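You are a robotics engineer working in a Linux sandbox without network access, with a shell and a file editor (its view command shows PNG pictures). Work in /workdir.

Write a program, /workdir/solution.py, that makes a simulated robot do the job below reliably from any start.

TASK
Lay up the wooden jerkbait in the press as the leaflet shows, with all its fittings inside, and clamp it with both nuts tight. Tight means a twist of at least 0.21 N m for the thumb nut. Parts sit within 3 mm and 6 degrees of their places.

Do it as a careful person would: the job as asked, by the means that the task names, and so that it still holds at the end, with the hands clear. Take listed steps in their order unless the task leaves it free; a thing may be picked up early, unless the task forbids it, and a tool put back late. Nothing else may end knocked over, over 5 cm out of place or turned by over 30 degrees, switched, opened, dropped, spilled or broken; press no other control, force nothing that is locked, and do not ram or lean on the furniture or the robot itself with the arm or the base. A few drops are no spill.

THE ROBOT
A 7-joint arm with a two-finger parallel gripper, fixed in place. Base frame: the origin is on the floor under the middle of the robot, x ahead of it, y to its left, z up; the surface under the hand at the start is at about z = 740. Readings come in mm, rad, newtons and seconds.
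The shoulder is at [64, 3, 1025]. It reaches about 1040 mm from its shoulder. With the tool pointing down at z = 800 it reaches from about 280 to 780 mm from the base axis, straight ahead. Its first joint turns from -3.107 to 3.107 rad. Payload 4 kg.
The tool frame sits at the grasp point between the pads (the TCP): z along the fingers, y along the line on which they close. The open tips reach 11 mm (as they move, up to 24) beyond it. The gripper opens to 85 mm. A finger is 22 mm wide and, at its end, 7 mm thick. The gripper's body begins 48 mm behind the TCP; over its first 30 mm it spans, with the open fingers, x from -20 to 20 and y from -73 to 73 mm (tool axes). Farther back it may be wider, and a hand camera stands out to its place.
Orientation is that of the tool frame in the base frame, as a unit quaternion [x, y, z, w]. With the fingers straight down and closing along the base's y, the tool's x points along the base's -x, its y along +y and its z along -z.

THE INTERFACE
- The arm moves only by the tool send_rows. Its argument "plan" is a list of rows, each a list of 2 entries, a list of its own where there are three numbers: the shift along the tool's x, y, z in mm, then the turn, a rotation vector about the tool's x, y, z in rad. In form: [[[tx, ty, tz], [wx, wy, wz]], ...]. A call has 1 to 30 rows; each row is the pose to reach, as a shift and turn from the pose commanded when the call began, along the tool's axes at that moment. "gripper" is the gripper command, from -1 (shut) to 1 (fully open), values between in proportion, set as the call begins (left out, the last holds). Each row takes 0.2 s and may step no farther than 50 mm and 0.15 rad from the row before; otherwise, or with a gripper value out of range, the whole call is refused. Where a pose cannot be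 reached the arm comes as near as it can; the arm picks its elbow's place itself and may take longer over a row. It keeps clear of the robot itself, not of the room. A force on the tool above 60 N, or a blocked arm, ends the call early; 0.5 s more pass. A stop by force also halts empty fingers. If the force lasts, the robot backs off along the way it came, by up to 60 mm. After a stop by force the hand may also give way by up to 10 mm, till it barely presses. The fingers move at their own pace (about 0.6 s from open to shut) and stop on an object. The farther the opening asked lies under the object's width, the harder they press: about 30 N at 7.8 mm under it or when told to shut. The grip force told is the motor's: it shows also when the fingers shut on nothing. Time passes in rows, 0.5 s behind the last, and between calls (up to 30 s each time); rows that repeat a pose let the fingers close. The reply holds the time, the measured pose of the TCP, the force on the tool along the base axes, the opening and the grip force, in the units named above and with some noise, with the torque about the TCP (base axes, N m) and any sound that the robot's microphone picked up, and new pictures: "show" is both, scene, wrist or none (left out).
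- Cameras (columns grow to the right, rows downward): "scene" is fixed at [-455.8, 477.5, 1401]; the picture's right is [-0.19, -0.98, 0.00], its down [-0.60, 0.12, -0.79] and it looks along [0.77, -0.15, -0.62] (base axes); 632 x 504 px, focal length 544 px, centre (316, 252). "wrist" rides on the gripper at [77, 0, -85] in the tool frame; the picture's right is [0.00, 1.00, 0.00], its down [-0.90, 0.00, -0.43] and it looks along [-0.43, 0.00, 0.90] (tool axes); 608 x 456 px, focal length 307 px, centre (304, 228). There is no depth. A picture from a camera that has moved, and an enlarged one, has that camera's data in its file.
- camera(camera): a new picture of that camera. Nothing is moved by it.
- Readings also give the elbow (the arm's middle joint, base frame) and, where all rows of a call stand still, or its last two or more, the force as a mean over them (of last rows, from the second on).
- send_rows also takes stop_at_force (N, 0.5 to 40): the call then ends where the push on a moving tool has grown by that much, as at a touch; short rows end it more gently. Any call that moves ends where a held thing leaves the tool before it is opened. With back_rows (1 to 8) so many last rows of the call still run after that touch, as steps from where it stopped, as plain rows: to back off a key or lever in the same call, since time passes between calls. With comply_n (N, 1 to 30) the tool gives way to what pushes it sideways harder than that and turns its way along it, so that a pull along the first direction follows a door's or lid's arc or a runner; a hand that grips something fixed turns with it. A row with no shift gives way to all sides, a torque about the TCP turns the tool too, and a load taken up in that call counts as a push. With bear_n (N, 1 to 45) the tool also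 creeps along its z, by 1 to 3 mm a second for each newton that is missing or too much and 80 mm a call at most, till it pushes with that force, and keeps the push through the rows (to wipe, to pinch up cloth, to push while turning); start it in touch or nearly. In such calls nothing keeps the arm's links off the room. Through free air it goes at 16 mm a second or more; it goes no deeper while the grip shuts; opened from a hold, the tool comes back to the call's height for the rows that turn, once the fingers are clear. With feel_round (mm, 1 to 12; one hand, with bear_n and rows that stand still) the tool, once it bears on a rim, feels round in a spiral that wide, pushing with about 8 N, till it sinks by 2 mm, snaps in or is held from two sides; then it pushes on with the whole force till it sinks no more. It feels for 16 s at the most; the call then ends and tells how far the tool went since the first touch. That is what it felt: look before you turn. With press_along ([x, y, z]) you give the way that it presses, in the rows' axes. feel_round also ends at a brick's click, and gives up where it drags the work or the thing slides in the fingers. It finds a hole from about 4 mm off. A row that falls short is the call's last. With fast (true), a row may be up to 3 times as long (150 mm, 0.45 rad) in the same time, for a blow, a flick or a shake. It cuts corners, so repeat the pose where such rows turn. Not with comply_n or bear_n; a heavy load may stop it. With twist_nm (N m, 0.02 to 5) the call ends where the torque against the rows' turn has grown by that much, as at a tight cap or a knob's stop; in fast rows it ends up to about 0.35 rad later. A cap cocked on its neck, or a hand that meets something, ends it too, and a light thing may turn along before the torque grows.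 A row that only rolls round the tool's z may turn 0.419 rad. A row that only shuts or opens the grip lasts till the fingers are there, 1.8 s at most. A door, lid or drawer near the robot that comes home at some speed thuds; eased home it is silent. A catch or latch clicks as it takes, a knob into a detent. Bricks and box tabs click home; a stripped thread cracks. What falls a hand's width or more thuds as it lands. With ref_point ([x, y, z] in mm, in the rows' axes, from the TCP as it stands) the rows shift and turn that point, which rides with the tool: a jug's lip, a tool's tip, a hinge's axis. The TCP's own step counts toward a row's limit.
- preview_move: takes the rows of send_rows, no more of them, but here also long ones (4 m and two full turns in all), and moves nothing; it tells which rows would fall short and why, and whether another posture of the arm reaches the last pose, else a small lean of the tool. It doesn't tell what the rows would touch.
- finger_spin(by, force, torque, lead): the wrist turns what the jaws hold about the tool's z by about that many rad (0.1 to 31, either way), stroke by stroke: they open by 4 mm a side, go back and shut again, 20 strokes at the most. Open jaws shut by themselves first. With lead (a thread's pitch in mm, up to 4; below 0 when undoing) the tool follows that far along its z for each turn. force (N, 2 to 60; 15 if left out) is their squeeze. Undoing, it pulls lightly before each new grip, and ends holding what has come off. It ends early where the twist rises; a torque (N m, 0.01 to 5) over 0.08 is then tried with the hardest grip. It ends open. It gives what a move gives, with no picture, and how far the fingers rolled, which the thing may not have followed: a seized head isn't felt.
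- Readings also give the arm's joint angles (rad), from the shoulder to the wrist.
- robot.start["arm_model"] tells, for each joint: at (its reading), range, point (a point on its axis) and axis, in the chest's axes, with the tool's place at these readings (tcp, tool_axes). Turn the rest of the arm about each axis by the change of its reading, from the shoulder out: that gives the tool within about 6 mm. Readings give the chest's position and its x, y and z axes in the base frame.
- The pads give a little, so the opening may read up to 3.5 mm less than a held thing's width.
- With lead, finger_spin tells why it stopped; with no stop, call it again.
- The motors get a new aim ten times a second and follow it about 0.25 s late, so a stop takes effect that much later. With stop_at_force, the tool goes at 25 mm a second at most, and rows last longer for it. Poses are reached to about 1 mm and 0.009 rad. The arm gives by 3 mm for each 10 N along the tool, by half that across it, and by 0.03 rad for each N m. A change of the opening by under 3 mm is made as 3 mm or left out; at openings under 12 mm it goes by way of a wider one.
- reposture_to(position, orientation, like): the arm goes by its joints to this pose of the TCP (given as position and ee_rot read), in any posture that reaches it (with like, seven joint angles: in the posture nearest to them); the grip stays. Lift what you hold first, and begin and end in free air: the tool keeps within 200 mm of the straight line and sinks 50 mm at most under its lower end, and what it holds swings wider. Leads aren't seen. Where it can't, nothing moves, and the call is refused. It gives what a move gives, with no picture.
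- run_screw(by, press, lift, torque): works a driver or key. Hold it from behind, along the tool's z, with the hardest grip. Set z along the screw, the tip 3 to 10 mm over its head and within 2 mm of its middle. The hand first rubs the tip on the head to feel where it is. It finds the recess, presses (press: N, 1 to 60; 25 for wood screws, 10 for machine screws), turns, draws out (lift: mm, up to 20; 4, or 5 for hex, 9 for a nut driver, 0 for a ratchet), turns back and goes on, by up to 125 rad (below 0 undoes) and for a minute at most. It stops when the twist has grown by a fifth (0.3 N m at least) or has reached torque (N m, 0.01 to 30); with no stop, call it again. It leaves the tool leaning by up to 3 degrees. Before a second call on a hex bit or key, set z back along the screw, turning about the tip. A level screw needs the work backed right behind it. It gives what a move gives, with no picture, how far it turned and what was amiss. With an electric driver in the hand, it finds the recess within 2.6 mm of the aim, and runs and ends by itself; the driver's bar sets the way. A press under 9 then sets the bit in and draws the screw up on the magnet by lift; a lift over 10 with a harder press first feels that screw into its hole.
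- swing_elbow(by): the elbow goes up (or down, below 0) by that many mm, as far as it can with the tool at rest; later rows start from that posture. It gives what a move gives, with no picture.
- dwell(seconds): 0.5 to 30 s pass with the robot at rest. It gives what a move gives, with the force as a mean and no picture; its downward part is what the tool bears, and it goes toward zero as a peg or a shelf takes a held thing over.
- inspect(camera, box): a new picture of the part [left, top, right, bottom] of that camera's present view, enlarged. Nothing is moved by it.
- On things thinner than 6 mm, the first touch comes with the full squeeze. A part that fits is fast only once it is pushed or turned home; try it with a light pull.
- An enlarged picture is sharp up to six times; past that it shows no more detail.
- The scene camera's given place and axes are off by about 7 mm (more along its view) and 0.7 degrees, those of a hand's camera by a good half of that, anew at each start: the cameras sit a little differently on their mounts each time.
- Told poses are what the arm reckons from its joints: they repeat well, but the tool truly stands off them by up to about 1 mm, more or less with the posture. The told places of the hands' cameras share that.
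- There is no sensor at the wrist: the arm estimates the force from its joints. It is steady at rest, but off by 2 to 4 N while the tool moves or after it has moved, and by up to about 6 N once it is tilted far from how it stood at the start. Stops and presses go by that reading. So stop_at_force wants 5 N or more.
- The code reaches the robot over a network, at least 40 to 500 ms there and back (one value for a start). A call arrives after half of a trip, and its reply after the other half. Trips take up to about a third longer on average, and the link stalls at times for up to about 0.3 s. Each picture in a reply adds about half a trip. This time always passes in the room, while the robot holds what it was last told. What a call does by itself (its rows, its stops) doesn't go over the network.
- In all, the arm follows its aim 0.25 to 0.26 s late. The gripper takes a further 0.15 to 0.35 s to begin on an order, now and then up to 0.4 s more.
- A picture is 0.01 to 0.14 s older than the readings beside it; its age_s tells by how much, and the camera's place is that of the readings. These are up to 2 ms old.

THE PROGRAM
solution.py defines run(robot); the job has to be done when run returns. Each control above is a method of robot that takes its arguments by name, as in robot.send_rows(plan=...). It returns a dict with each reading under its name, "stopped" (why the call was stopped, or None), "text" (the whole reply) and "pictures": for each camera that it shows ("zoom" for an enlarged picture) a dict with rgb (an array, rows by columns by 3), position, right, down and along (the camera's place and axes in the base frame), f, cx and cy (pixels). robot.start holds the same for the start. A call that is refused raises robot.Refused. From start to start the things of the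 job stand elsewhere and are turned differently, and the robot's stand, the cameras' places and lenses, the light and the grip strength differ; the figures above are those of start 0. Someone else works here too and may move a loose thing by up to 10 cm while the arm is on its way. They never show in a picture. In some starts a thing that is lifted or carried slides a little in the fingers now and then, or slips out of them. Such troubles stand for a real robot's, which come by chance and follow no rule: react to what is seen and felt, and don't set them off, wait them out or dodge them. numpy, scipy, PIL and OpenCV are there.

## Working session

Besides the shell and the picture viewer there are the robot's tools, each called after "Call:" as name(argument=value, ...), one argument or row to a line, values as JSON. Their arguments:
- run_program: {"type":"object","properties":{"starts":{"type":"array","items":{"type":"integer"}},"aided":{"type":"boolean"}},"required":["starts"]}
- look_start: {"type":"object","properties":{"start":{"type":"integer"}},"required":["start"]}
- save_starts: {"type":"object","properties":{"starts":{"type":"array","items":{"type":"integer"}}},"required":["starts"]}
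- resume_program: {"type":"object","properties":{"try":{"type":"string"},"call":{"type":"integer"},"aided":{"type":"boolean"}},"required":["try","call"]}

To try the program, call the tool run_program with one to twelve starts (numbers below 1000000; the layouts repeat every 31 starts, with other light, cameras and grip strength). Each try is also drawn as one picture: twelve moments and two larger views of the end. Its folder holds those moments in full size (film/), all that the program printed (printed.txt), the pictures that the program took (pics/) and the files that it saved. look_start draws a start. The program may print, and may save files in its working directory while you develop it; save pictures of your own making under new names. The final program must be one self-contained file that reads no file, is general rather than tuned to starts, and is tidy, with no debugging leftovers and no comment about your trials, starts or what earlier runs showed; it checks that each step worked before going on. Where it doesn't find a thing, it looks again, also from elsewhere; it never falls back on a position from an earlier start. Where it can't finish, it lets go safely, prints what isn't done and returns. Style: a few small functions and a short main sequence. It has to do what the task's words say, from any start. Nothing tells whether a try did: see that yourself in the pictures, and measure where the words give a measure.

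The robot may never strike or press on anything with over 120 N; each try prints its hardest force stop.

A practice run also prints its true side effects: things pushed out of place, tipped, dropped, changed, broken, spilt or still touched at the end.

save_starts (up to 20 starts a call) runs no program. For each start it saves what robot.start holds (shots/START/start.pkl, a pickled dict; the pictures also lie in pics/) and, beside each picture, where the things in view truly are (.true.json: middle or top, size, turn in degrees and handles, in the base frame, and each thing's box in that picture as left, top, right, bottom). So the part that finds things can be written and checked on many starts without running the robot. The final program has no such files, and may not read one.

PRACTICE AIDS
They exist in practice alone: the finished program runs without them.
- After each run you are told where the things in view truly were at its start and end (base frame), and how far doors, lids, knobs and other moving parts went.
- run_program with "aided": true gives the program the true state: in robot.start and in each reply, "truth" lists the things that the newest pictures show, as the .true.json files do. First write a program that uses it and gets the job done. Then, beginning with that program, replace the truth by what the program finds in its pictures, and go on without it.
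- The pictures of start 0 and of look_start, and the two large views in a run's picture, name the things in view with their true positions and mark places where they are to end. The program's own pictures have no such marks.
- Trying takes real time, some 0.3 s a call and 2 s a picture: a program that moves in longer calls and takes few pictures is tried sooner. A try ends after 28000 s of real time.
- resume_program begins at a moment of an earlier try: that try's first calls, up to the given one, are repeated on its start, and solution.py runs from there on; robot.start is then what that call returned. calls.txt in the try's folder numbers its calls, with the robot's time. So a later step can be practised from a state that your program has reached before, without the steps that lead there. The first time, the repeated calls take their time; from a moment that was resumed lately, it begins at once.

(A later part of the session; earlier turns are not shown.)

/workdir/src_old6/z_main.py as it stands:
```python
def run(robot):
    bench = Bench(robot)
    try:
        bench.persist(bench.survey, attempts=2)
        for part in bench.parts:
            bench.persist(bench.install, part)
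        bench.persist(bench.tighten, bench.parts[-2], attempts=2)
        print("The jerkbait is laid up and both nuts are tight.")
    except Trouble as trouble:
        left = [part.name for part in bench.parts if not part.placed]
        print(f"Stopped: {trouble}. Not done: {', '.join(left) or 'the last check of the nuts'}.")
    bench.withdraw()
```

```bash
cd /workdir && cat src/a_base.py src/b_shapes.py src/z_main.py
```

```text
"""Lay up the wooden jerkbait in its press and clamp it with both thumb nuts.

Every part is found by fitting a model of its edges to pictures from the wrist
camera. Poses are 4 x 4 matrices; lengths are in mm, angles in rad.
"""
import contextlib
import itertools

import cv2
import numpy as np
from numpy.linalg import inv, norm
from scipy import fft
from scipy.interpolate import PchipInterpolator
from scipy.spatial import cKDTree
from scipy.spatial.transform import Rotation

TABLE = 740.0
FACE = TABLE + 32       # the height of the lure's joint in the press
SHOULDER = np.array([60.0, 0.0, 1025.0])
UP = np.array([0.0, 0.0, 1.0])


class Trouble(Exception):
    """A step did not work out."""


# ---------------------------------------------------------------- geometry

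def pose(shift=(0, 0, 0), turn=(0, 0, 0)):
    T = np.eye(4)
    T[:3, :3] = cv2.Rodrigues(np.array(turn, float))[0]
    T[:3, 3] = shift
    return T


def at(x=0.0, y=0.0, z=0.0, yaw=0.0):
    return pose((x, y, z), (0, 0, yaw))


def pitched(angle):
    return pose(turn=(0, angle, 0))


def rolled(angle):
    return pose(turn=(angle, 0, 0))


def turn_of(T):
    return Rotation.from_matrix(T[:3, :3]).as_rotvec()


def apply(T, points):
    return np.asarray(points, float) @ T[:3, :3].T + T[:3, 3]


def unit(v):
    return v / np.maximum(norm(v, axis=-1, keepdims=True), 1e-9)


def wrap(angle):
    return (angle + np.pi) % (2 * np.pi) - np.pi


def azimuth(p):
    return np.arctan2(p[1] - SHOULDER[1], p[0] - SHOULDER[0])


def radius(p):
    return norm(p[:2] - SHOULDER[:2])


def tilt(T):
    return np.arccos(np.clip(abs(T[2, 2]), 0, 1))


def resemblance(A, B):
    """2 if two tool poses put the finger tips in much the same places, 3 if they also lean alike, else 0."""
    alike = norm(apply(A - B, (0, 0, 20))) < 9 and abs(A[:3, 1] @ B[:3, 1]) > 0.92
    return alike * (2 + (A[:3, 2] @ B[:3, 2] > 0.98))


DOWN = rolled(np.pi)


def to_polar(T):
    """A tool pose as azimuth, radius, height, heading against the azimuth, and lean."""
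    q = Rotation.from_matrix((T @ DOWN)[:3, :3]).as_quat()
    heading, p = 2 * np.arctan2(q[2], q[3]), T[:3, 3]
    lean = turn_of(at(yaw=-azimuth(p)) @ T @ DOWN @ at(yaw=-heading) @ at(yaw=azimuth(p)))
    return np.array([azimuth(p), radius(p), p[2], wrap(heading - azimuth(p)), lean[0], lean[1]])


def from_polar(az, r, z, heading=0.0, lean_x=0.0, lean_y=0.0):
    return at(*SHOULDER[:2], 0, az) @ pose((r, 0, z), (lean_x, lean_y, 0)) @ at(yaw=heading) @ DOWN


# ---------------------------------------------------------------- the parts' shapes
# Edges are rows of: point, direction, the normals of the two faces that meet
# there, and whether it is a crease (else it shows only as a silhouette).

def edge_rows(start, end, normal_a, normal_b, crease):
    columns = np.broadcast_arrays((start + end) / 2, unit(end - start), normal_a, normal_b)
    return np.column_stack([*columns, np.full(len(start), float(crease))])


def polygon(corners, step=5.0, closed=True):
    corners = np.array(corners, float)
    pairs = zip(corners, np.roll(corners, -1, 0) if closed else corners[1:])
    points = [np.linspace(a, b, max(1, round(norm(b - a) / step)), endpoint=False) for a, b in pairs]
    return np.vstack(points + [corners[:1] if closed else corners[-1:]])


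def circle(r, x=0.0, y=0.0, count=24):
    angles = np.linspace(0, 2 * np.pi, count + 1)
    return (x, y) + r / np.cos(np.pi / count) ** 0.8 * np.c_[np.cos(angles), np.sin(angles)]


def rectangle(length, width, step=6.0):
    return polygon(np.array([(-1, -1), (1, -1), (1, 1), (-1, 1)]) * (length / 2, width / 2), step)


def grid(x0, x1, y0, y1):
    return np.mgrid[x0:x1 + 1:2.5, y0:y1 + 1:2.5].reshape(2, -1).T


def fish(xs, widths, grow=0.0):
    """A lure outline, head towards -x."""
    x = np.linspace(xs[0], xs[-1], 41)
    w = PchipInterpolator(xs, widths)(x) + grow
    x[[0, -1]] += (-grow, grow)
    return np.vstack([np.c_[x, -w], [(x[-1], 0)], np.c_[x, w][::-1], [(x[0], 0), (x[0], -w[0])]])


def raised(outline, z):
    return np.c_[outline, np.full(len(outline), float(z))]


def marks(outline, z, facing=UP):
    """A line on a flat face."""
    ring = raised(outline, z)
    return edge_rows(ring[:-1], ring[1:], facing, facing, True)


def loft(*levels, upright=0, skip=()):
    """The edges of a convex body through (outline, z) levels, from the bottom up."""
    rings = [raised(*level) for level in levels]
    bands = [unit(np.cross(np.diff(a, axis=0), b[1:] + b[:-1] - a[1:] - a[:-1])) for a, b in zip(rings, rings[1:])]
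    faces = [-UP] + bands + [UP]
    rows = [edge_rows(ring[:-1], ring[1:], faces[i], faces[i + 1], True)
            for i, ring in enumerate(rings) if i not in skip]
    for a, b, band in zip(rings, rings[1:], bands):
        if upright and b[0, 2] - a[0, 2] > 3:
            cuts = [a[:-1] + (b - a)[:-1] * t for t in np.linspace(0.05, 0.95, upright + 1)]
            rows += [edge_rows(c, d, np.roll(band, 1, 0), band, False) for c, d in zip(cuts, cuts[1:])]
    return np.vstack(rows)


def rod(*levels, x=0.0, y=0.0, **options):
    return loft(*[(circle(r, x, y), z) for r, z in levels], **options)


def peg_edges(r):
    return rod((r - 1.2, -10), (r, -8.8), (r, 8.8), (r - 1.2, 10), upright=10)


LURE_X = [-100, -91, -82, -72, -60, -45, -20, 0, 10, 20, 30, 60, 75, 90, 100]
LURE_W = [4.6, 12.2, 16.9, 20.4, 23.4, 26, 26.9, 26.75, 26.3, 25.2, 23.6, 18, 14.3, 10, 6.9]
FLANK_X = [-96, -88, -82, -72, -60, -45, -20, 0, 10, 20, 30, 60, 75, 90, 96]
FLANK_W = [3.4, 9.5, 12.6, 16.3, 19.3, 21.9, 22.6, 22.7, 22.3, 21.2, 19.6, 13.9, 10.2, 5.9, 4.1]
OUTLINE, FLANK = fish(LURE_X, LURE_W), fish(FLANK_X, FLANK_W)
HOLES = [(-46, -12.5, 6.2), (-12, -13.5, 7.4), (13, -12.5, 5.1), (-8, 13.5, 6.2), (-52, 12, 4.3), (40, 11, 4.3)]
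DROPS = [(-29, -26.5), (34, -23)]
STUDS = (-135.0, 135.0)

PLATE_EDGES = np.vstack([marks(rectangle(310, 90, 10), -17), marks(rectangle(230, 72), -11)]
                        + [rod((4, 33), (4, 40), (3, 41), x=x, upright=6, skip=[0, 1]) for x in STUDS])
FRAME_EDGES = np.vstack([PLATE_EDGES] + [rod((8, -17), (8, 17), x=x, upright=6, skip=[0]) for x in STUDS])
PRESS_EDGES = np.vstack([FRAME_EDGES, marks(fish(LURE_X, LURE_W, 0.8), -11)])
GROOVED_EDGES = np.vstack(
    [marks(OUTLINE, 0), marks(FLANK, -17, -UP)] + [marks(circle(r, x, y), 0) for x, y, r in HOLES]
    + [marks(polygon([(-97, y), (97, y)], 8, False), 0) for y in (-2, 2)]
    + [marks(polygon([(x + dx, -3), (x + dx, y)], 5, False), 0) for x, y in DROPS for dx in (-2, 2)])
PLAIN_EDGES = np.vstack([loft((OUTLINE, 0), (OUTLINE, 11), (FLANK, 17)),
                         marks(circle(5, -75, 3.4), 17), marks(circle(1.8, -75, 3.4, 12), 17)])
EYELET_EDGES = np.vstack([marks(circle(r, x, y, 12), 0.8) for r in (3.6, 5.6)
                          for x, y in [(-107.6, 0), (107.6, 0)] + [(x, -34.6) for x, _ in DROPS]])
HARNESS_EDGES = np.vstack(
    [EYELET_EDGES] + [marks(polygon([(-102, side), (102, side)], 5, False), 0.8) for side in (-1, 1)]
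    + [marks(polygon([(x + side, -2), (x + side, -29)], 4, False), 0.8) for x, _ in DROPS for side in (-1, 1)])
BAR_EDGES = np.vstack(
    [loft((rectangle(300, 28), 0), (rectangle(300, 28), 16))] + [marks(circle(5.25, x), 16) for x in STUDS])
NUT_EDGES = np.vstack(
    [rod((15.3, 5), (15.3, 15.7), (14, 17), upright=4), marks(circle(5.1), 17), marks(circle(8.5), 0, -UP)])
BOARD_EDGES = np.vstack([marks(rectangle(240, 310, 10), 0), marks(rectangle(160, 100, 4) - (25, 55), 6)])
BOARD_TOPS = np.vstack([raised(grid(-120, 120, -155, 155), -1.5), raised(grid(-105, 55, -105, -5), 4.5)]
                       + [raised(grid(67, 111, y - 4, y + 4), 4.5) for y in (-90, 90)])
LEAFLET_FOOT = marks(polygon([(-210, 0), (210, 0)], 6, False), 0)
LEAFLET_EDGES = np.vstack([LEAFLET_FOOT] + [edge_rows(side[:-1], side[1:], UP, UP, True) for side in
                                            [np.linspace((x, 0, 0), (x, 141, 265), 40) for x in (-210, 210)]])
LEAFLET_SHEET = np.vstack([np.linspace((x, 0, 0), (x, 141, 265), 20) for x in range(-210, 211, 15)])
WALL_FOOT = marks(polygon([(0, 0), (300, 0)], 6, False), 0)
TABLE_CORNER = np.vstack([WALL_FOOT, marks(polygon([(0, 0), (0, 600)], 12, False), 0)])




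def run(robot):
    bench = Bench(robot)
    grooved, *fittings, plain, bar, head_nut, tail_nut = bench.parts
    try:
        bench.persist(bench.survey, attempts=2)
        # The second pass over the fittings only looks, unless one of them has been disturbed.
        for part in [grooved, *fittings, *fittings[:-1], plain, bar, head_nut, tail_nut]:
            bench.persist(bench.install, part)
        bench.persist(bench.tighten, head_nut, attempts=2)
        print("The jerkbait is laid up and both nuts are tight.")
    except Trouble as trouble:
        left = [part.name for part in bench.parts if not part.placed]
        print(f"Stopped: {trouble}. Not done: {', '.join(left) or 'the last check of the nuts'}.")
    bench.withdraw()
```

```bash
cd /workdir && cat src/c_vision.py src/d_arm.py
```

```text
# ---------------------------------------------------------------- seeing

MOUNT = pose((77, 0, -85)) @ pitched(-np.radians(25.45)) @ at(yaw=np.pi / 2)


def tip_depth(width):
    """How far the finger tips reach beyond the TCP at this opening."""
    return np.sqrt(57.15 ** 2 - (width / 2 - 5.83) ** 2) - 33.1


def hand_boxes(width):
    """The hand as boxes (low corner, high corner) in the tool frame, on the side of +y."""
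    y, tip = width / 2, tip_depth(width)
    return np.array([[(-11, y, tip - 12), (11, y + 6.6, tip)],
                     [(-11, y, tip - 38), (11, y + 13, tip - 12)],
                     [(-19, np.clip(7, y - 4, y), tip - 54), (19, y + 19, tip - 41)],
                     [(-19, np.clip(7, y - 16, y), -48), (19, y + 35, tip - 52)],
                     [(-20, 0, -78), (20, 73, -48)],
                     [(-48, 0, -360), (48, 48, -78)],
                     [(45, 0, -120), (102, 48, -72)]])


def hand_corners(width):
    """The corners of each of these boxes, on both sides."""
    return np.array([[list(itertools.product(*(box * (1, side, 1)).T)) for side in (1, -1)]
                     for box in hand_boxes(width)])


def edge_field(image, blur=0.7):
    """Colour gradients as complex numbers with the angle doubled, and their noise level."""
    smooth = cv2.GaussianBlur(np.sqrt(image.astype(np.float32) + 4), (0, 0), blur)
    gradient = cv2.Sobel(smooth, -1, 1, 0) + 1j * cv2.Sobel(smooth, -1, 0, 1)
    field = (gradient.astype(np.complex64) ** 2).sum(2)
    return field, max(6 * float(np.median(abs(field[::3, ::3]))), 0.1)


def blurred(field, sigma):
    return cv2.GaussianBlur(field.real, (0, 0), sigma) + 1j * cv2.GaussianBlur(field.imag, (0, 0), sigma)


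def sample(image, uv):
    """Bilinear look-up at pixel places given as complex numbers."""
    uv = np.atleast_2d(uv)
    return cv2.remap(image, uv.real.astype(np.float32), uv.imag.astype(np.float32), cv2.INTER_LINEAR)


class View:
    """One picture with its camera pose, its edges and the part of it that nothing hides."""

    def __init__(self, picture, camera):
        self.rgb, self.f = picture["rgb"], picture["f"]
        self.centre = complex(picture["cx"] - 0.5, picture["cy"] - 0.5)
        self.camera, self.inverse = camera, inv(camera)
        field, self.noise = edge_field(self.rgb)
        self.field = np.dstack([field.real, field.imag])
        self.free = np.zeros(field.shape, np.uint8)
        self.free[2:-2, 2:-2] = 1

    def project(self, points):
        p = apply(self.inverse, points)
        return self.centre + self.f * (p[..., 0] + 1j * p[..., 1]) / np.maximum(p[..., 2], 10)

    def hull(self, points):
        uv = self.project(points)
        return cv2.convexHull(np.c_[uv.real, uv.imag].round().astype(np.int32))

    def hide(self, points):
        outline = self.hull(points)
        cv2.fillConvexPoly(self.free, outline, 0)
        cv2.polylines(self.free, [outline], True, 0, 5)

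    def contour(self, edges, T):
        """The edge points that show: place in the part, pixel, normal, and its change with the place."""
        to_camera = self.inverse @ T
        sight = inv(to_camera)[:3, 3] - edges[:, :3]
        front_a, front_b = (sight * edges[:, 6:9]).sum(1) > 0, (sight * edges[:, 9:12]).sum(1) > 0
        edges = edges[np.where(edges[:, 12] > 0, front_a | front_b, front_a ^ front_b)]
        uv = self.project(apply(T, edges[:, :3]))
        shown = sample(self.free, uv)[0] > 0 if len(uv) else []
        edges, uv = edges[shown], uv[shown]
        normal = 1j * (self.project(apply(T, edges[:, :3] + 0.1 * edges[:, 3:6])) - uv)
        normal /= abs(normal) + 1e-12
        ray = (uv - self.centre) / self.f
        slope = np.c_[normal.real, normal.imag, -(normal * ray.conj()).real]
        slope *= self.f / np.maximum(apply(to_camera, edges[:, :3])[:, 2:], 10)
        return edges[:, :3], uv, normal, slope @ to_camera[:3, :3]

    def nearest_edges(self, uv, normal, sigma):
        """For each point, how far along its normal a matching edge lies, and how sure that is."""
        steps = np.arange(-np.ceil(2.5 * sigma) - 1, np.ceil(2.5 * sigma) + 1.5, 0.5 if sigma < 3 else 1.0)
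        line = uv[:, None] + normal[:, None] * steps
        field = sample(self.field, line).view(np.complex64)[..., 0]
        power = np.maximum(2 * (field * normal[:, None].conj() ** 2).real - abs(field), 0) * sample(self.free, line)
        height = np.sqrt(power)
        before, here, after = height[:, :-2], height[:, 1:-1], height[:, 2:]
        peak = (here > before) & (here >= after)
        shift = 0.5 * (before - after) / np.minimum(before - 2 * here + after, -1e-9)
        offset = steps[1:-1] + np.where(peak, shift, 0) * (steps[1] - steps[0])
        weight = peak * here ** 2 / (here ** 2 + self.noise) * np.exp(-0.5 * (offset / sigma) ** 2)
        pull = weight * here ** 0.5
        return (pull * offset).sum(1) / (pull.sum(1) + 1e-9), weight.max(1)

    def shows(self, points):
        return sample(self.free, self.project(points)).any()

    def pixels(self, points):
        """The colours within the outline of these points."""
        return self.rgb[cv2.fillConvexPoly(np.zeros_like(self.free), self.hull(points), 1) & self.free > 0]


def matches(views, edges, T, tolerance):
    """Per view: the model's visible points, their slopes, normals, edge offsets, weights and the tolerance in px."""
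    for view in views:
        points, uv, normal, slope = view.contour(getattr(view, "edges", edges), T)
        if len(points) >= 4:
            sigma = np.hypot(tolerance * np.median(norm(slope, axis=1)), 0.6)
            yield (points, slope, normal, *view.nearest_edges(uv, normal, sigma), sigma)


def support(views, edges, T, tolerance=0.3):
    """How well the pictures bear out the model (0 to 1); edges of every direction have to be there."""
    found, total = np.zeros((2, 3))
    for _, _, normal, _, weight, _ in matches(views, edges, T, tolerance):
        sector = (abs(np.angle(normal ** 2 * (normal ** 2).sum().conj())) * 0.95).astype(int)
        found += np.bincount(sector, weight, 3)
        total += np.bincount(sector, minlength=3)
    if not total.any():
        return 0.0
    return np.exp(np.average(np.log(found / (total + 5) + 0.05), weights=np.sqrt(total))) - 0.05


def fit(views, edges, guess, slack, coarse=3.0, fine=0.25, head_start=(0, 0, 0)):
    """Move the model onto the pictures' edges; slack is how far each of its six freedoms may be off."""
    prior = np.diag(1 / np.array(slack, float) ** 2)
    T, moved = guess @ at(*head_start), np.r_[head_start, 0, 0, 0]
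    for tolerance in np.geomspace(coarse, fine, 7).repeat(2):
        stiffness, pull = prior.copy(), -prior @ moved
        for points, slope, _, offset, weight, sigma in matches(views, edges, T, tolerance):
            rows = np.c_[slope, np.cross(points, slope)]
            weighted = rows.T * weight / (3 * sigma ** 2)
            stiffness += weighted @ rows
            pull += weighted @ offset
        step = np.linalg.solve(stiffness, pull)
        T, moved = T @ pose(step[:3], step[3:]), moved + step
    return T


def plan_view(views, centre, size, cell, z):
    """The edges of all views, laid on the level plane at height z."""
    steps = (np.arange(size) - size // 2) * cell
    plane = np.dstack([*np.meshgrid(centre[0] + steps, centre[1] + steps), np.full((size, size), z)])
    total, count = np.zeros((size, size), np.complex64), np.zeros((size, size), np.float32)
    for view in views:
        x, y, w, h = 8 * np.array(cv2.boundingRect(sample(view.free, view.project(plane[::8, ::8]))))
        if w and h:
            patch = np.s_[max(y - 8, 0):y + h, max(x - 8, 0):x + w]
            uv = view.project(plane[patch])
            seen = cv2.erode(sample(view.free, uv), np.ones((3, 3), np.uint8))
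            pixels = cell * view.f / (view.camera[2, 3] - z)
            field, _ = edge_field(sample(cv2.GaussianBlur(view.rgb, (0, 0), 0.4 * pixels), uv), 0.5)
            total[patch] += seen * field / (cv2.GaussianBlur(abs(field), (0, 0), 1.5) + 2 * view.noise)
            count[patch] += seen
    return blurred(total / (count + 0.5), 0.8)


class Area:
    """A square piece of the table as some views show it, to be searched for parts."""

    def __init__(self, views, centre, reach, cell):
        self.views, self.centre, self.cell = views, centre[:2], cell
        self.size, self.spectra = fft.next_fast_len(int(2 * reach / cell)), {}

    def match(self, z, places, normals):
        """How well these edge points match the plan at height z, for every shift."""
        kernel = np.zeros_like(self.spectra[z])
        cells = places.imag.round().astype(int), places.real.round().astype(int)
        np.add.at(kernel, cells, normals ** 2 / len(places))
        return np.maximum(fft.ifft2(self.spectra[z] * fft.fft2(kernel).conj()).real, 0)

    def candidates(self, edges, rest, yaws, count):
        """The poses at which the plan of a part that rests like this matches best."""
        points, facing = apply(rest, edges[:, :3]), edges[:, 6:12].reshape(-1, 2, 3) @ rest[2, :3] > 1e-3
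        shown = np.where(edges[:, 12] > 0, facing.any(1), facing[:, 0] ^ facing[:, 1])
        z = 4 * round(np.median(points[shown, 2]) / 4)
        if z not in self.spectra:
            self.spectra[z] = fft.fft2(plan_view(self.views, self.centre, self.size, self.cell, z))
        place = (points[shown] @ (1, 1j, 0)) / self.cell
        normal = 1j * (edges[shown, 3:6] @ rest[:3, :3].T @ (1, 1j, 0))
        lengthwise = (normal ** 2 * (normal ** 2).sum().conj()).real > 0.7 * abs((normal ** 2).sum())
        best, best_yaw = np.zeros((2, self.size, self.size), np.float32)
        for yaw in yaws:
            turn = np.exp(1j * yaw)
            score = np.prod([self.match(z, place[group] * turn, normal[group] * turn)
                             for group in (lengthwise, ~lengthwise) if group.any()], axis=0)
            best_yaw[score > best] = yaw
            best = np.maximum(best, score)
        rows, columns = np.nonzero((best > 0) & (best == cv2.dilate(best, np.ones((7, 7), np.uint8))))
        places = self.centre + (np.c_[columns, rows] - self.size // 2) * self.cell
        return [at(*places[k], 0, best_yaw[rows[k], columns[k]]) @ rest
                for k in np.argsort(-best[rows, columns])[:count]]


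def finger_edges(width):
    """The edges of both finger pads that the wrist camera sees."""
    y, tip = width / 2 + 0.08, tip_depth(width)
    lines = [((11, y + 6.55, tip - 12), (11, y + 6.55, tip - 6)), ((11, y + 1.54, tip - 35), (11, y + 1.54, tip - 7)),
             ((11, y + 2.2, tip - 37.56), (11, y + 6.2, tip - 37.56)), ((-11, y, tip - 25), (-11, y, tip - 7)),
             ((10.23, y + 1, tip - 2.34), (10.23, y + 6, tip - 2.34)), ((6, y, tip), (-6, y, tip))]
    runs = [np.linspace(a, b, 11) * (1, side, 1) for a, b in lines for side in (-1, 1)]
    return np.vstack([edge_rows(run[:-1], run[1:], -UP, -UP, True) for run in runs])


# ---------------------------------------------------------------- the arm

HOVER = 75.0            # how far back the hand stands to look
NOTCH = 0.14            # the turn of the wrist in one row
UPPER_ARM, FOREARM = 420.8, 314.3
SPAN = (320.0, 727.0)   # from the shoulder to the wrist
BEND = 1.98             # of the wrist, at most


def wrist_of(T):
    return T[:3, 3] - 309.5 * T[:3, 2] - SHOULDER


def wrist_bend(T):
    """The angle between the forearm and the tool when the elbow is up."""
    wrist = wrist_of(T)
    span = norm(wrist)
    out = (UPPER_ARM ** 2 - FOREARM ** 2 + span ** 2) / (2 * span)
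    elbow = out * unit(wrist) + np.sqrt(UPPER_ARM ** 2 - out ** 2) * unit(UP - unit(wrist) * wrist[2] / span)
    return np.arccos(np.clip(unit(wrist - elbow) @ T[:3, 2], -1, 1))


def reachable(T):
    """Whether the arm gets to this tool pose with some room in its joints."""
    return SPAN[0] < norm(wrist_of(T)) < SPAN[1] and abs(to_polar(T)[3]) < 2.85 and wrist_bend(T) < BEND


def within_reach(T):
    """The pose shifted level until the arm spans it and the wrist bends far enough."""
    wrist = wrist_of(T)
    level = np.sqrt(np.clip(norm(wrist), *SPAN) ** 2 - wrist[2] ** 2)
    T = at(*(level * unit(wrist[:2]) - wrist[:2])) @ T
    for _ in range(10 * (wrist_bend(T) > BEND)):
        T = at(*(80 * min(BEND - wrist_bend(T), 0) * unit(wrist[:2]))) @ T
    return T


def path(start, goal, step, adjust):
    """Poses from start to goal on an arc round the robot, turning the way that the wrist allows."""
    a, b = to_polar(start), to_polar(goal)
    b[0] = a[0] + wrap(b[0] - a[0])
    count = int(abs(b[3] - a[3])) + 1
    while count < 300:
        poses = np.array([adjust(within_reach(from_polar(*p))) for p in np.linspace(a, b, count + 1)])
        steps = inv(poses[:-1]) @ poses[1:]
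        longest = max(max(norm(T[:3, 3]) / step, norm(turn_of(T)) / 0.135) for T in steps)
        if longest <= 1:
            return list(poses[1:])
        count = max(int(count * longest), count + 1)
    raise Trouble("I find no way for the arm")


def above(tool, x=0.0, y=0.0):
    """The pose from which the tool looks at its target and sets off for it."""
    return at(z=HOVER * (1 + tool[2, 2])) @ tool @ at(x, y, -HOVER)


class Arm:
    """Moves the tool and takes pictures; keeps track of the pose last commanded."""

    SCATTER = np.diag([0.3, 0.3, 0.3, 0.003, 0.003, 0.003]) ** 2

    def __init__(self, robot):
        self.robot, self.mount = robot, MOUNT
        self.lens = robot.start["pictures"]["wrist"]
        self.read(robot.start)
        self.forget_aim()

    def call(self, control, **arguments):
        try:
            return control(**arguments)
        except self.robot.Refused as refusal:
            raise Trouble(f"the robot refuses: {refusal}") from None

    def read(self, reply):
        self.reply, self.width = reply, max(reply["grip_width"], 0.0)
        self.tool = pose(reply["position"], Rotation.from_quat(reply["ee_rot"]).as_rotvec())

    def forget_aim(self):
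        self.aim, self.doubt = self.tool.copy(), 100 * self.SCATTER

    def update_aim(self, aim, in_free_air):
        """The tool lands scattered round the commanded pose: a Kalman filter finds that pose again."""
        carry = np.eye(6)
        carry[:3, 3:] = np.cross(np.eye(3), aim[:3, 3] - self.aim[:3, 3]).T
        self.aim, self.doubt = aim, carry @ self.doubt @ carry.T + 0.01 * self.SCATTER
        error = np.r_[self.tool[:3, 3] - aim[:3, 3], turn_of(self.tool @ inv(aim))]
        if in_free_air and (norm(error[:3]) > 3 or norm(error[3:]) > 0.03):
            self.forget_aim()
        elif in_free_air:
            gain = self.doubt @ inv(self.doubt + self.SCATTER)
            fix = gain @ error
            self.aim = pose(aim[:3, 3] + fix[:3], turn_of(pose(turn=fix[3:]) @ aim))
            self.doubt -= gain @ self.doubt

    def follow(self, poses, **options):
        """Go through the poses; True if the force or twist limit that was asked for ended the move."""
        for first in range(0, max(len(poses) - 1, 1), 24):
            leg = poses[first:first + 25]
            plan = [[T[:3, 3].tolist(), turn_of(T).tolist()] for T in inv(self.aim) @ leg]
            self.read(self.call(self.robot.send_rows, plan=plan, **options))
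            stop, miss = self.reply["stopped"], inv(leg[-1]) @ self.tool
            if stop or norm(miss[:3, 3]) > 12 or norm(turn_of(miss)) > 0.1:
                self.forget_aim()
                if stop and "asked" in stop:
                    return True
                raise Trouble(stop or "the arm fell short")
            self.update_aim(leg[-1], norm(plan[-1][0]) > 3 and not set(options) - {"gripper"})
        return False

    def move(self, *goals, step=45.0, adjust=lambda T: T, **options):
        poses = [self.aim]
        for goal in goals:
            poses += path(poses[-1], goal, step, adjust)
        return self.follow(poses[1:] + poses[-1:], **options)

    def feel_to(self, goal, force, step=1.5):
        """Go gently to the pose; returns how far short of it the tool ends."""
        self.move(goal, step=step, stop_at_force=force)
        short = (goal[:3, 3] - self.tool[:3, 3]) @ unit(goal[:3, 2] - UP)
        log("  feel", self.reply["stopped"] and "stop", "short", round(short, 2), self.reply["force"])
        return short

    def grip(self, width):
        self.follow([self.aim], gripper=float(np.clip(width / 42.5 - 1, -1, 1)))
        return self.width

    def picture(self, box=None):
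        """A wrist picture; its axes also tell the tool's turn more finely than the readings do."""
        if box is None:
            picture = self.call(self.robot.camera, camera="wrist")["pictures"]["wrist"]
        else:
            picture = self.call(self.robot.inspect, camera="wrist", box=[int(b) for b in box])["pictures"]["zoom"]
        axes = np.column_stack([picture[name] for name in ("right", "down", "along")])
        self.tool[:3, :3] = Rotation.from_matrix(axes @ MOUNT[:3, :3].T).as_matrix()
        return picture

    def box_round(self, points):
        """The part of the wrist picture that holds these points."""
        p = apply(inv(self.tool @ self.mount), points)
        uv = self.lens["f"] * p[:, :2] / np.maximum(p[:, 2:], 10) + (self.lens["cx"], self.lens["cy"])
        full = np.array(self.lens["rgb"].shape[1::-1])
        size = full * np.clip((np.ptp(uv, axis=0) / full).max(), 0.2, 1)
        low = np.clip((uv.min(0) + uv.max(0) - size) / 2, 0, full - size)
        return np.r_[low, low + size].round()

    def look(self, box=None):
        view = View(self.picture(box), self.tool @ self.mount)
        for block in np.concatenate(hand_corners(self.width)[:5]):
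            view.hide(apply(self.tool, block))
        return view

    def look_in_tiles(self, count):
        """The whole picture, enlarged piece by piece; the pieces overlap."""
        full = np.array(self.lens["rgb"].shape[1::-1])
        size = (full * (1 / count + 0.03)).round()
        corners = itertools.product(*np.linspace(0, full - size, count).round().T)
        return [self.look(np.r_[low, low + size]) for low in corners]

    def unwind(self):
        """Take up the plain posture: elbow up, tool down, camera outwards."""
        az, _, z = to_polar(self.tool)[:3]
        for heading in (0, 1.0, 2.0):
            goal = from_polar(az, 430, max(z, 1020), heading)
            quaternion = Rotation.from_matrix(goal[:3, :3]).as_quat().tolist()
            with contextlib.suppress(self.robot.Refused):
                self.read(self.robot.reposture_to(position=goal[:3, 3].tolist(), orientation=quaternion,
                                                  like=[az, 0.3, 0, 1.5, 0, 1.3, heading]))
                return self.forget_aim()

    def keep_posture(self):
        """Unwind if the elbow has swung out or the wrist has flipped, which would leave the joints no room."""
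        _, _, upper_arm, _, forearm, wrist, _ = self.reply["joint angles"]
        if abs(upper_arm) > 1.0 or abs(forearm) > 1.4 or wrist < 0 or not reachable(self.aim):
            self.unwind()

    def calibrate(self):
        """Find how the wrist camera sits on its mount from where it sees the finger pads."""
        views = []
        for width in (42, 64, 85):
            edges = finger_edges(self.grip(width))
            for side in (-1, 1):
                points = edges[edges[:, 1] * side > 0, :3]
                box = self.box_round(apply(self.tool, np.vstack([points - 6, points + 6])))
                views.append(View(self.picture(box), MOUNT))
                views[-1].edges = edges
        for reach in (4, 9):
            steps = np.array(list(itertools.product(range(-reach, reach + 1), repeat=3)))
            shifts = steps * (2, 2, 3) @ MOUNT[:3, :3].T
            guesses = sorted((at(*shift) for shift in shifts), key=lambda T: -support(views, None, T, 1.0))
            fits = [fit(views, None, T, (5, 5, 5, 0.01, 0.01, 0.01), 1.5, 0.05) for T in guesses[:2 * reach]]
            best = max(fits, key=lambda T: support(views, None, T, 0.15))
            if support(views, None, best, 0.15) > 0.65:
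                break
        self.mount = inv(best) @ MOUNT
        log("calibration", support(views, None, best, 0.15), best[:3, 3], turn_of(best) * 1000)
```

```bash
cd /workdir && cat src/e_parts.py
```

```text
# ---------------------------------------------------------------- the parts

def turns(count, span=2 * np.pi):
    return np.arange(count) * span / count


class Part:
    """A thing on the table: its shape, how it may rest, how to hold it and where it belongs."""

    symmetric = False                           # about its own z axis
    cell = 2.0                                  # the grain of the search for it
    rough = 2.0                                 # how far off the search may leave it
    least = 0.45                                # the least score that counts as seeing it
    slack = (8, 8, 5, 0.05, 0.08, 0.1)          # how far a guess of its pose may be off
    slide = (2, 0.3, 2, 0.005, 0.002, 0.005)    # how far it may be off between the fingers
    tint = None                                 # the range of its log of red over green
    release = -0.5                              # how far above its seat the hand brings it
    least_bite = 1.5                            # how far past its core the pads have to get

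    def __init__(self, name, edges, heights=(), width=0.0, holds=(), floor=0.0,
                 host=None, seat=at(), entry=0.0, deck=0.0):
        self.name, self.edges, self.points = name, edges, edges[:, :3]
        self.rests = [(at(z=TABLE + z), turns(180)) for z in heights]
        self.width = width                      # between the fingers
        self.holds = holds                      # points to aim the fingers at
        self.core = [np.add(hold, (x, 0, 0)) for hold in holds for x in range(-15, 16, 2)]
        self.floor = floor                      # how low on it the finger tips may go
        self.host, self.seat = host, seat
        self.entry = entry                      # how far above its seat it starts to go in
        self.deck = deck                        # how low on the host the finger tips may go
        self.landmarks = host and host.edges    # the host's edges that guide it in
        self.showing = edges                    # its own edges that tell whether it is in
        self.pose, self.last_seen, self.placed = None, None, False
        self.misses, self.tried = [], []        # places where it was not, and tool poses used on it

    def lose(self, near):
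        self.pose, self.last_seen = None, near

    def doubt(self):
        self.misses.append(self.pose[:3, 3])
        self.pose = None

    def seen_at(self, T):
        self.pose, self.last_seen = T, T[:3, 3]

    def centre(self):
        return apply(self.pose, np.mean(self.core, axis=0))

    def heights(self):
        return apply(self.pose, self.points)[:, 2]

    def equal_poses(self):
        return [self.pose]

    def seats(self):
        return [self.seat]

    def squeezed(self, grasp):
        return grasp

    def span(self, grasp):
        """Its width between the fingers."""
        return self.width

    def opening(self, grasp):
        return self.span(grasp) + 12

    def handicap(self, grasp):
        """What speaks against this grasp itself."""
        return 0.01 * norm(grasp[:2, 3] - self.holds[0][:2])

    def approaches(self, T):
        """Turns of the tool against the part, which lies at T."""
        return [at(yaw=yaw) @ DOWN @ pitched(a) for yaw in (0, np.pi) for a in np.arange(-0.3, 0.8, 0.15)]

    def grasp(self, T, hold, turn):
        """The tool pose in the part's frame that is as deep as the floor allows."""
        grasp = at(*hold) @ turn @ at(z=-tip_depth(self.width))
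        return grasp @ at(z=(self.floor - lowest_finger(grasp, self.width)) / grasp[2, 2])

    def grasps(self, T):
        """The tool poses in the part's frame that have it well between the pads."""
        for hold, turn in itertools.product(self.holds, self.approaches(T)):
            grasp = self.grasp(T, hold, turn)
            if (T @ grasp)[2, 2] < -0.4 and self.bite(grasp) > self.least_bite + 0.5:
                yield grasp

    def bite(self, grasp):
        """How far its core lies within the outline of the pads."""
        x, _, z = apply(inv(grasp), self.core).T
        return np.minimum(11.5 - abs(x), tip_depth(self.span(grasp)) - z).max()

    def tool_at(self, seat, grasp, height=None):
        """The tool pose with the part at this height over its seat, by default where it is let go."""
        if height is None:
            height = max(self.deck + 0.5 - lowest_finger(seat @ grasp, self.width), self.release)
        return self.host.pose @ at(z=height) @ seat @ grasp

    def nearest_seat(self):
        return min((self.host.pose @ seat for seat in self.seats()), key=lambda T: norm(T - self.pose))

    def offset(self):
        """How far its farthest point is from where it belongs."""
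        T = inv(self.host.pose) @ self.pose
        points = [(0, 0, -10), (0, 0, 10)] if self.symmetric else self.points
        return min(norm(apply(T, points) - apply(seat, points), axis=1).max() for seat in self.seats())

    def sits(self):
        return self.offset() < max(2.5, self.entry / 5)


class Harness(Part):
    cell = 1.25
    slide = (2, 0.3, 0.7, 0.1, 0.002, 0.005)
    least_bite = -1.5

    def squeezed(self, grasp):
        """The squeeze rolls the wire until it lies square to the pads."""
        return rolled(-np.arctan(grasp[2, 1] / grasp[1, 1])) @ grasp

    def approaches(self, T):
        on_stands = abs(T[2, 3] - TABLE - 22) < 4 and len(self.tried) < 2
        return [at(yaw=yaw) @ DOWN @ rolled(a) @ pitched(b) for yaw in (0, np.pi)
                for a in np.arange(-0.6, 0.61, 0.1) for b in ((0, 0.15) if on_stands else (-0.4, 0.4))]

    def grasp(self, T, hold, turn):
        """Where the wire lies flat, only the corners of the pads get down beside it."""
        x, depth = (8.5 * np.sign(turn[2, 0]), 1.7) if abs(turn[2, 0]) > 0.25 else (0, -self.floor)
        return at(*hold) @ turn @ at(x, 0, depth - tip_depth(self.width))


class Bar(Part):
    def seats(self):
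        return [self.seat, self.seat @ at(yaw=np.pi)]

    def handicap(self, grasp):
        """With neither hole in the camera's view, a slide along the bar would go unseen."""
        holes = apply(inv(grasp @ MOUNT), [(x, 0, 16) for x in STUDS])
        return 0.01 * abs(grasp[0, 3]) + 3 * (not any(-0.6 * z < y < 0 for _, y, z in holes))


class Round(Part):
    """A part that is the same all round, and may have fallen over."""

    symmetric, cell, rough = True, 1.0, 1.0
    slack = (4, 4, 4, 0.15, 0.15, 0.001)
    slide = (0.7, 0.3, 1.5, 0.005, 0.08, 0.001)
    ledge = 0.0                                 # the least height of what it needs to lean on

    def seats(self):
        return [self.seat @ at(yaw=yaw) for yaw in turns(24)]

    def opening(self, grasp):
        return self.span(grasp) + (9 if tilt(self.pose) < 0.25 else 6)

    def handicap(self, grasp):
        """Seen end on, its lean between the fingers can't be judged."""
        return 2 * (abs(unit(apply(grasp, MOUNT[:3, 3]))[2]) > 0.95) + 6 / max(self.bite(grasp), 1)

    def approaches(self, T):
        if T[2, 2] > 0.97:
            return [at(yaw=yaw) @ DOWN @ pitched(a) for yaw in turns(24) for a in (0, 0.12, 0.25, 0.4)]
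        uphill = np.arctan2(T[2, 1], T[2, 0])
        return [at(yaw=uphill + yaw) @ DOWN @ pitched(a) for yaw in (0, np.pi) for a in np.arange(-0.8, 1.25, 0.1)]

    def grasp(self, T, hold, turn):
        """A part that has fallen is taken with the fingers' corners, just above what it lies or leans on."""
        if T[2, 2] > 0.97:
            return super().grasp(T, hold, turn)
        ground = apply(T, self.points)[:, 2].min() - 0.3 + self.ledge * (tilt(T) < 1.3)
        grasp = at(*hold) @ turn @ at(z=8 - tip_depth(self.width))
        options = [G @ at(z=-max((self.points[:, 2].min() + 3 - lowest_finger(G, self.width)) / -G[2, 2],
                                 (ground - lowest_finger(T @ G, self.width)) / max(-(T @ G)[2, 2], 0.1), 0))
                   for G in (grasp @ at(x) for x in range(-12, 13))]
        return max(options, key=self.bite)


class Peg(Round):
    ledge = 7.0

    def __init__(self, name, r, tint, host, hole):
        super().__init__(name, peg_edges(r), width=2 * r, holds=[(0, 0, 5)], host=host, seat=at(*hole[:2], 2), entry=8)
        self.tint, self.showing = tint, self.edges[self.points[:, 2] > 0]
        self.core = [(0, 0, z) for z in range(-7, 8)]
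        self.rests = ([(at(z=TABLE + z + 10), [0]) for z in (0, 9, 15, 26)]
                      + [(at(z=TABLE + z + r) @ pitched(np.pi / 2), turns(12, np.pi)) for z in (0, 9, 18, 32)]
                      + [(at(z=TABLE + z + 9) @ pitched(0.9), turns(16)) for z in (0, 9)])

    def equal_poses(self):
        return [self.pose, self.pose @ DOWN]

    def span(self, grasp):
        return 20.0 if abs(grasp[2, 1]) > 0.7 else self.width

    def grasps(self, T):
        """One that is close to something is taken with the edges of the pads, by its sides or by its ends."""
        yield from super().grasps(T)
        if T[2, 2] > 0.97:
            yield from (self.grasp(T, self.holds[0], at(yaw=yaw) @ DOWN) @ at(x) for yaw in turns(24) for x in (-8, 8))
        r, heading = self.width / 2, np.arctan2(T[1, 2], T[0, 2])
        if abs(T[2, 2]) < 0.2:
            for yaw, (across, x, span) in itertools.product(turns(2), [(0, 10, 2 * r), (np.pi / 2, 12.5 - r, 20)]):
                tool = at(*T[:3, 3], heading + yaw + across) @ DOWN @ at(z=r - 0.7 - tip_depth(span))
                yield from (inv(T) @ tool @ at(side * x) for side in (-1, 1))


class Nut(Round):
    release = 7.0

    def __init__(self, name, host, x):
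        super().__init__(name, NUT_EDGES, width=30.6, holds=[(0, 0, 11)], floor=4.5,
                         host=host, seat=at(x, 0, 33), entry=8, deck=33)
        self.landmarks, self.core = PLATE_EDGES, [(0, 0, z) for z in range(9, 14)]
        self.rests = ([(at(z=TABLE + z), [0]) for z in (0, 9, 15, 68)]
                      + [(at(z=TABLE + z + 14) @ pitched(a) @ at(z=-9), turns(16))
                         for z in (0, 9) for a in (0.5, 1, 1.57)])

    def arc(self, pitch):
        """The tool poses within reach for one clockwise stroke, with the hand pitched this much."""
        centre = at(*self.pose[:3, 3], azimuth(self.pose[:3, 3]))
        grasp = self.grasp(centre, self.holds[0], DOWN @ pitched(pitch))
        return [T for T in (centre @ at(yaw=k * NOTCH) @ grasp for k in range(9, -10, -1)) if reachable(T)]

    def over_seat(self):
        return inv(self.host.pose @ self.seat) @ self.pose

    def on_stud(self):
        T = self.over_seat()
        return norm(T[:2, 3]) < 4 and T[2, 3] < self.entry + 5 and T[2, 2] > 0.98


def bill_of_parts():
    """The press, the board with the fittings, and the parts in the order of the leaflet."""
    board = Part("fittings board", BOARD_EDGES)
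    board.rests = [(at(z=TABLE + 9), yaws) for yaws in turns(180).reshape(2, -1)]
    press = Part("press", PRESS_EDGES, heights=[32])
    press.least = 0.3
    grooved = Part("grooved half", GROOVED_EDGES, heights=[22, 36], width=53.6, floor=-9.5,
                   holds=[(x, 0, -3) for x in (-10, -25, 0)], host=press, entry=6, deck=-11)
    harness = Harness("wire harness", HARNESS_EDGES, heights=[22, 6, 32], width=2, floor=-3.5,
                      holds=[(x, 0, 0) for x in (2, -46, 50)], host=grooved, seat=at(z=-2), entry=4, deck=0.6)
    harness.showing = EYELET_EDGES
    grey, beech, red = (-0.2, 0.33), (0.4, 0.7), (0.75, 3.0)
    pegs = [Peg(name, hole[2] - gap, tint, grooved, hole) for (name, gap, tint), hole in zip(
        [("medium weight", 0.4, grey), ("large weight", 0.4, grey), ("small weight", 0.4, grey),
         ("rattle", 0.4, red), ("head dowel", 0.3, beech), ("tail dowel", 0.3, beech)], HOLES)]
    plain = Part("plain half", PLAIN_EDGES, heights=[6, 34], width=53.6, floor=2.5,
                 holds=[(x, 0, 9) for x in (-5, 3, -22)], host=grooved, entry=12)
    bar = Bar("clamp bar", BAR_EDGES, heights=[12, 52], width=28, floor=3,
              holds=[(x, 0, 11) for x in (55, -55, 70, -70, 40, -40)], host=press, seat=at(z=17), entry=24, deck=17)
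    bar.landmarks = FRAME_EDGES
    nuts = [Nut(f"{end} nut", press, x) for end, x in zip(("head", "tail"), STUDS)]
    return press, board, [grooved, harness, *pegs, plain, bar, *nuts]


def off_colour(part, views, T):
    """How far the colour at this pose is from the part's own; glare may whiten more than half of it."""
    if part.tint is None:
        return 0.0
    pixels = np.vstack([view.pixels(apply(T, 0.7 * part.points)) for view in views] + [(1, 1, 1)]) + 3.0
    tint = np.quantile(np.log(pixels[:, 0] / pixels[:, 1]), 0.7)
    return 1.5 * abs(tint - np.clip(tint, *part.tint))


def likeness(part, views, T, tolerance):
    """How much the pictures look like this part at this pose, by its edges and its colour."""
    score = support(views, part.edges, T, tolerance)
    return score - off_colour(part, views, T) if score > 0.25 else score


def levelled(T):
    return pose(T[:3, 3], turn_of(pose(turn=np.cross(T[:3, 2], UP)) @ T))


def refine(part, views, guess, edges, slack=None):
    """The best score and pose near the guess; the part lies level unless the pictures say otherwise."""
    slack = np.array(slack or part.slack)
    fits = [(0.0, fit(views, edges, guess, slack, coarse)) for coarse in (1.0, 2.5 * part.rough)]
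    fits += [(0.04, fit(views, edges, levelled(T), slack * (1, 1, 1, 0.02, 0.02, 1), 1.0))
             for _, T in fits if T[2, 2] > 0.99]
    scored = [(support(views, edges, T), bonus, T) for bonus, T in fits]
    score, _, T = max(scored, key=lambda entry: entry[0] + entry[1])
    return score, T


def count_near(T, places):
    return sum(norm(T[:2, 3] - place[:2]) < 8 for place in places)


def sightings(part, area, vacant, effort):
    """Fitted poses of the part at vacant places of the area, each with its score."""
    poses = [T for rest, yaws in part.rests for T in area.candidates(part.edges, rest, yaws, 20 * effort)]
    guesses = [(T, [view for view in area.views if view.shows(apply(T, part.points[::7]))])
               for T in poses if vacant(part, T)]
    guesses.sort(key=lambda guess: -likeness(part, guess[1], guess[0], part.rough))
    tried, most = [], (12 if part.symmetric else 6) * effort
    for T, views in guesses:
        if len(tried) < most and count_near(T, tried) < 2 + effort:
            tried.append(T[:3, 3])
            T = fit(views, part.edges, T, part.slack, 2 * part.rough)
            score = likeness(part, views, T, 0.25 * part.rough) * (1 if len(views) > 1 else 0.7)
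            yield score - 0.1 * min(count_near(T, part.misses), 3), T, part


def regauge(part, view, tool, grasp, trust=0.15):
    """The grasp as this view shows it; it takes clear evidence to believe that the part has slid or swung."""
    spin = at(yaw=np.arctan2(grasp[1, 1], grasp[0, 1]) - np.pi / 2) if part.symmetric else at()
    pinch = at(z=tip_depth(part.width) - 6)
    rest, wide = inv(grasp @ pinch) @ spin, np.array(part.slide) + (6, 0, 3, 0, 0, 0)
    options = ([(1.0, 0, (0, 0, 0), part.slide)] + [(0.45, 0, (x, 0, z), wide) for x in (-5, 5) for z in (0, 4)]
               + [(0.0, a, (0, 0, 0), wide + (0, 0, 0, 0, 0.15, 0)) for a in (-0.4, -0.2, 0, 0.2, 0.4)])
    fits = [(odds, fit([view], part.edges, tool @ pinch @ pitched(swing) @ rest, slack, 2.0,
                       head_start=shift @ rest[:3, :3])) for odds, swing, shift, slack in options]
    odds, T = max(fits, key=lambda pair: trust * pair[0] + support([view], part.edges, pair[1]))
    log("  in hand", odds, round(support([view], part.edges, T), 2), "moved", (inv(tool) @ T)[:3, 3] - inv(grasp)[:3, 3], turn_of(inv(tool) @ T @ inv(spin) @ grasp) * 1000)
    grasp = spin @ inv(T) @ tool
    return regauge(part, view, tool, grasp, 0.0) if part.symmetric and trust and odds < 1 else grasp


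def clearance(tool, width, obstacles):
    """How far the hand stays from the nearest of these points."""
    points = apply(inv(tool), obstacles[norm(obstacles - tool[:3, 3], axis=1) < 400])
    points[:, 1] = abs(points[:, 1])
    boxes = hand_boxes(width)
    boxes[:2, 0, 1] = 0
    outside = np.maximum(boxes[:, :1] - points, points - boxes[:, 1:])
    return (norm(np.maximum(outside, 0), axis=2) + np.minimum(outside.max(2), 0)).min(initial=99)


def lowest_finger(tool, width):
    """The height of the lowest corner of the finger tips."""
    corners = [(x, side * (width / 2 + 5), tip_depth(width)) for x in (-11, 11) for side in (-1, 1)]
    return apply(tool, corners)[:, 2].min()


def lowest_body(tool):
    return apply(tool, hand_corners(40)[3:])[..., 2].min()


def awkwardness(tool, width, obstacles):
    """What speaks against working at this tool pose; infinite if it can't be done."""
    if not (reachable(tool) and reachable(at(z=25) @ tool)) or lowest_body(tool) < TABLE + 22:
        return np.inf
    gap, heading = clearance(tool, width, obstacles), abs(to_polar(tool)[3])
    if gap < 0.3:
        return np.inf
    stretch = max(norm(wrist_of(tool)) - 700, 0) + norm(within_reach(above(tool)) - above(tool))
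    leaning, winding = 3 * tilt(tool) + 2 * tilt(tool) ** 2, 0.1 * heading + 2 * max(heading - 2.2, 0)
    return leaning + winding + 6 / (gap + 1) + stretch / 40
```

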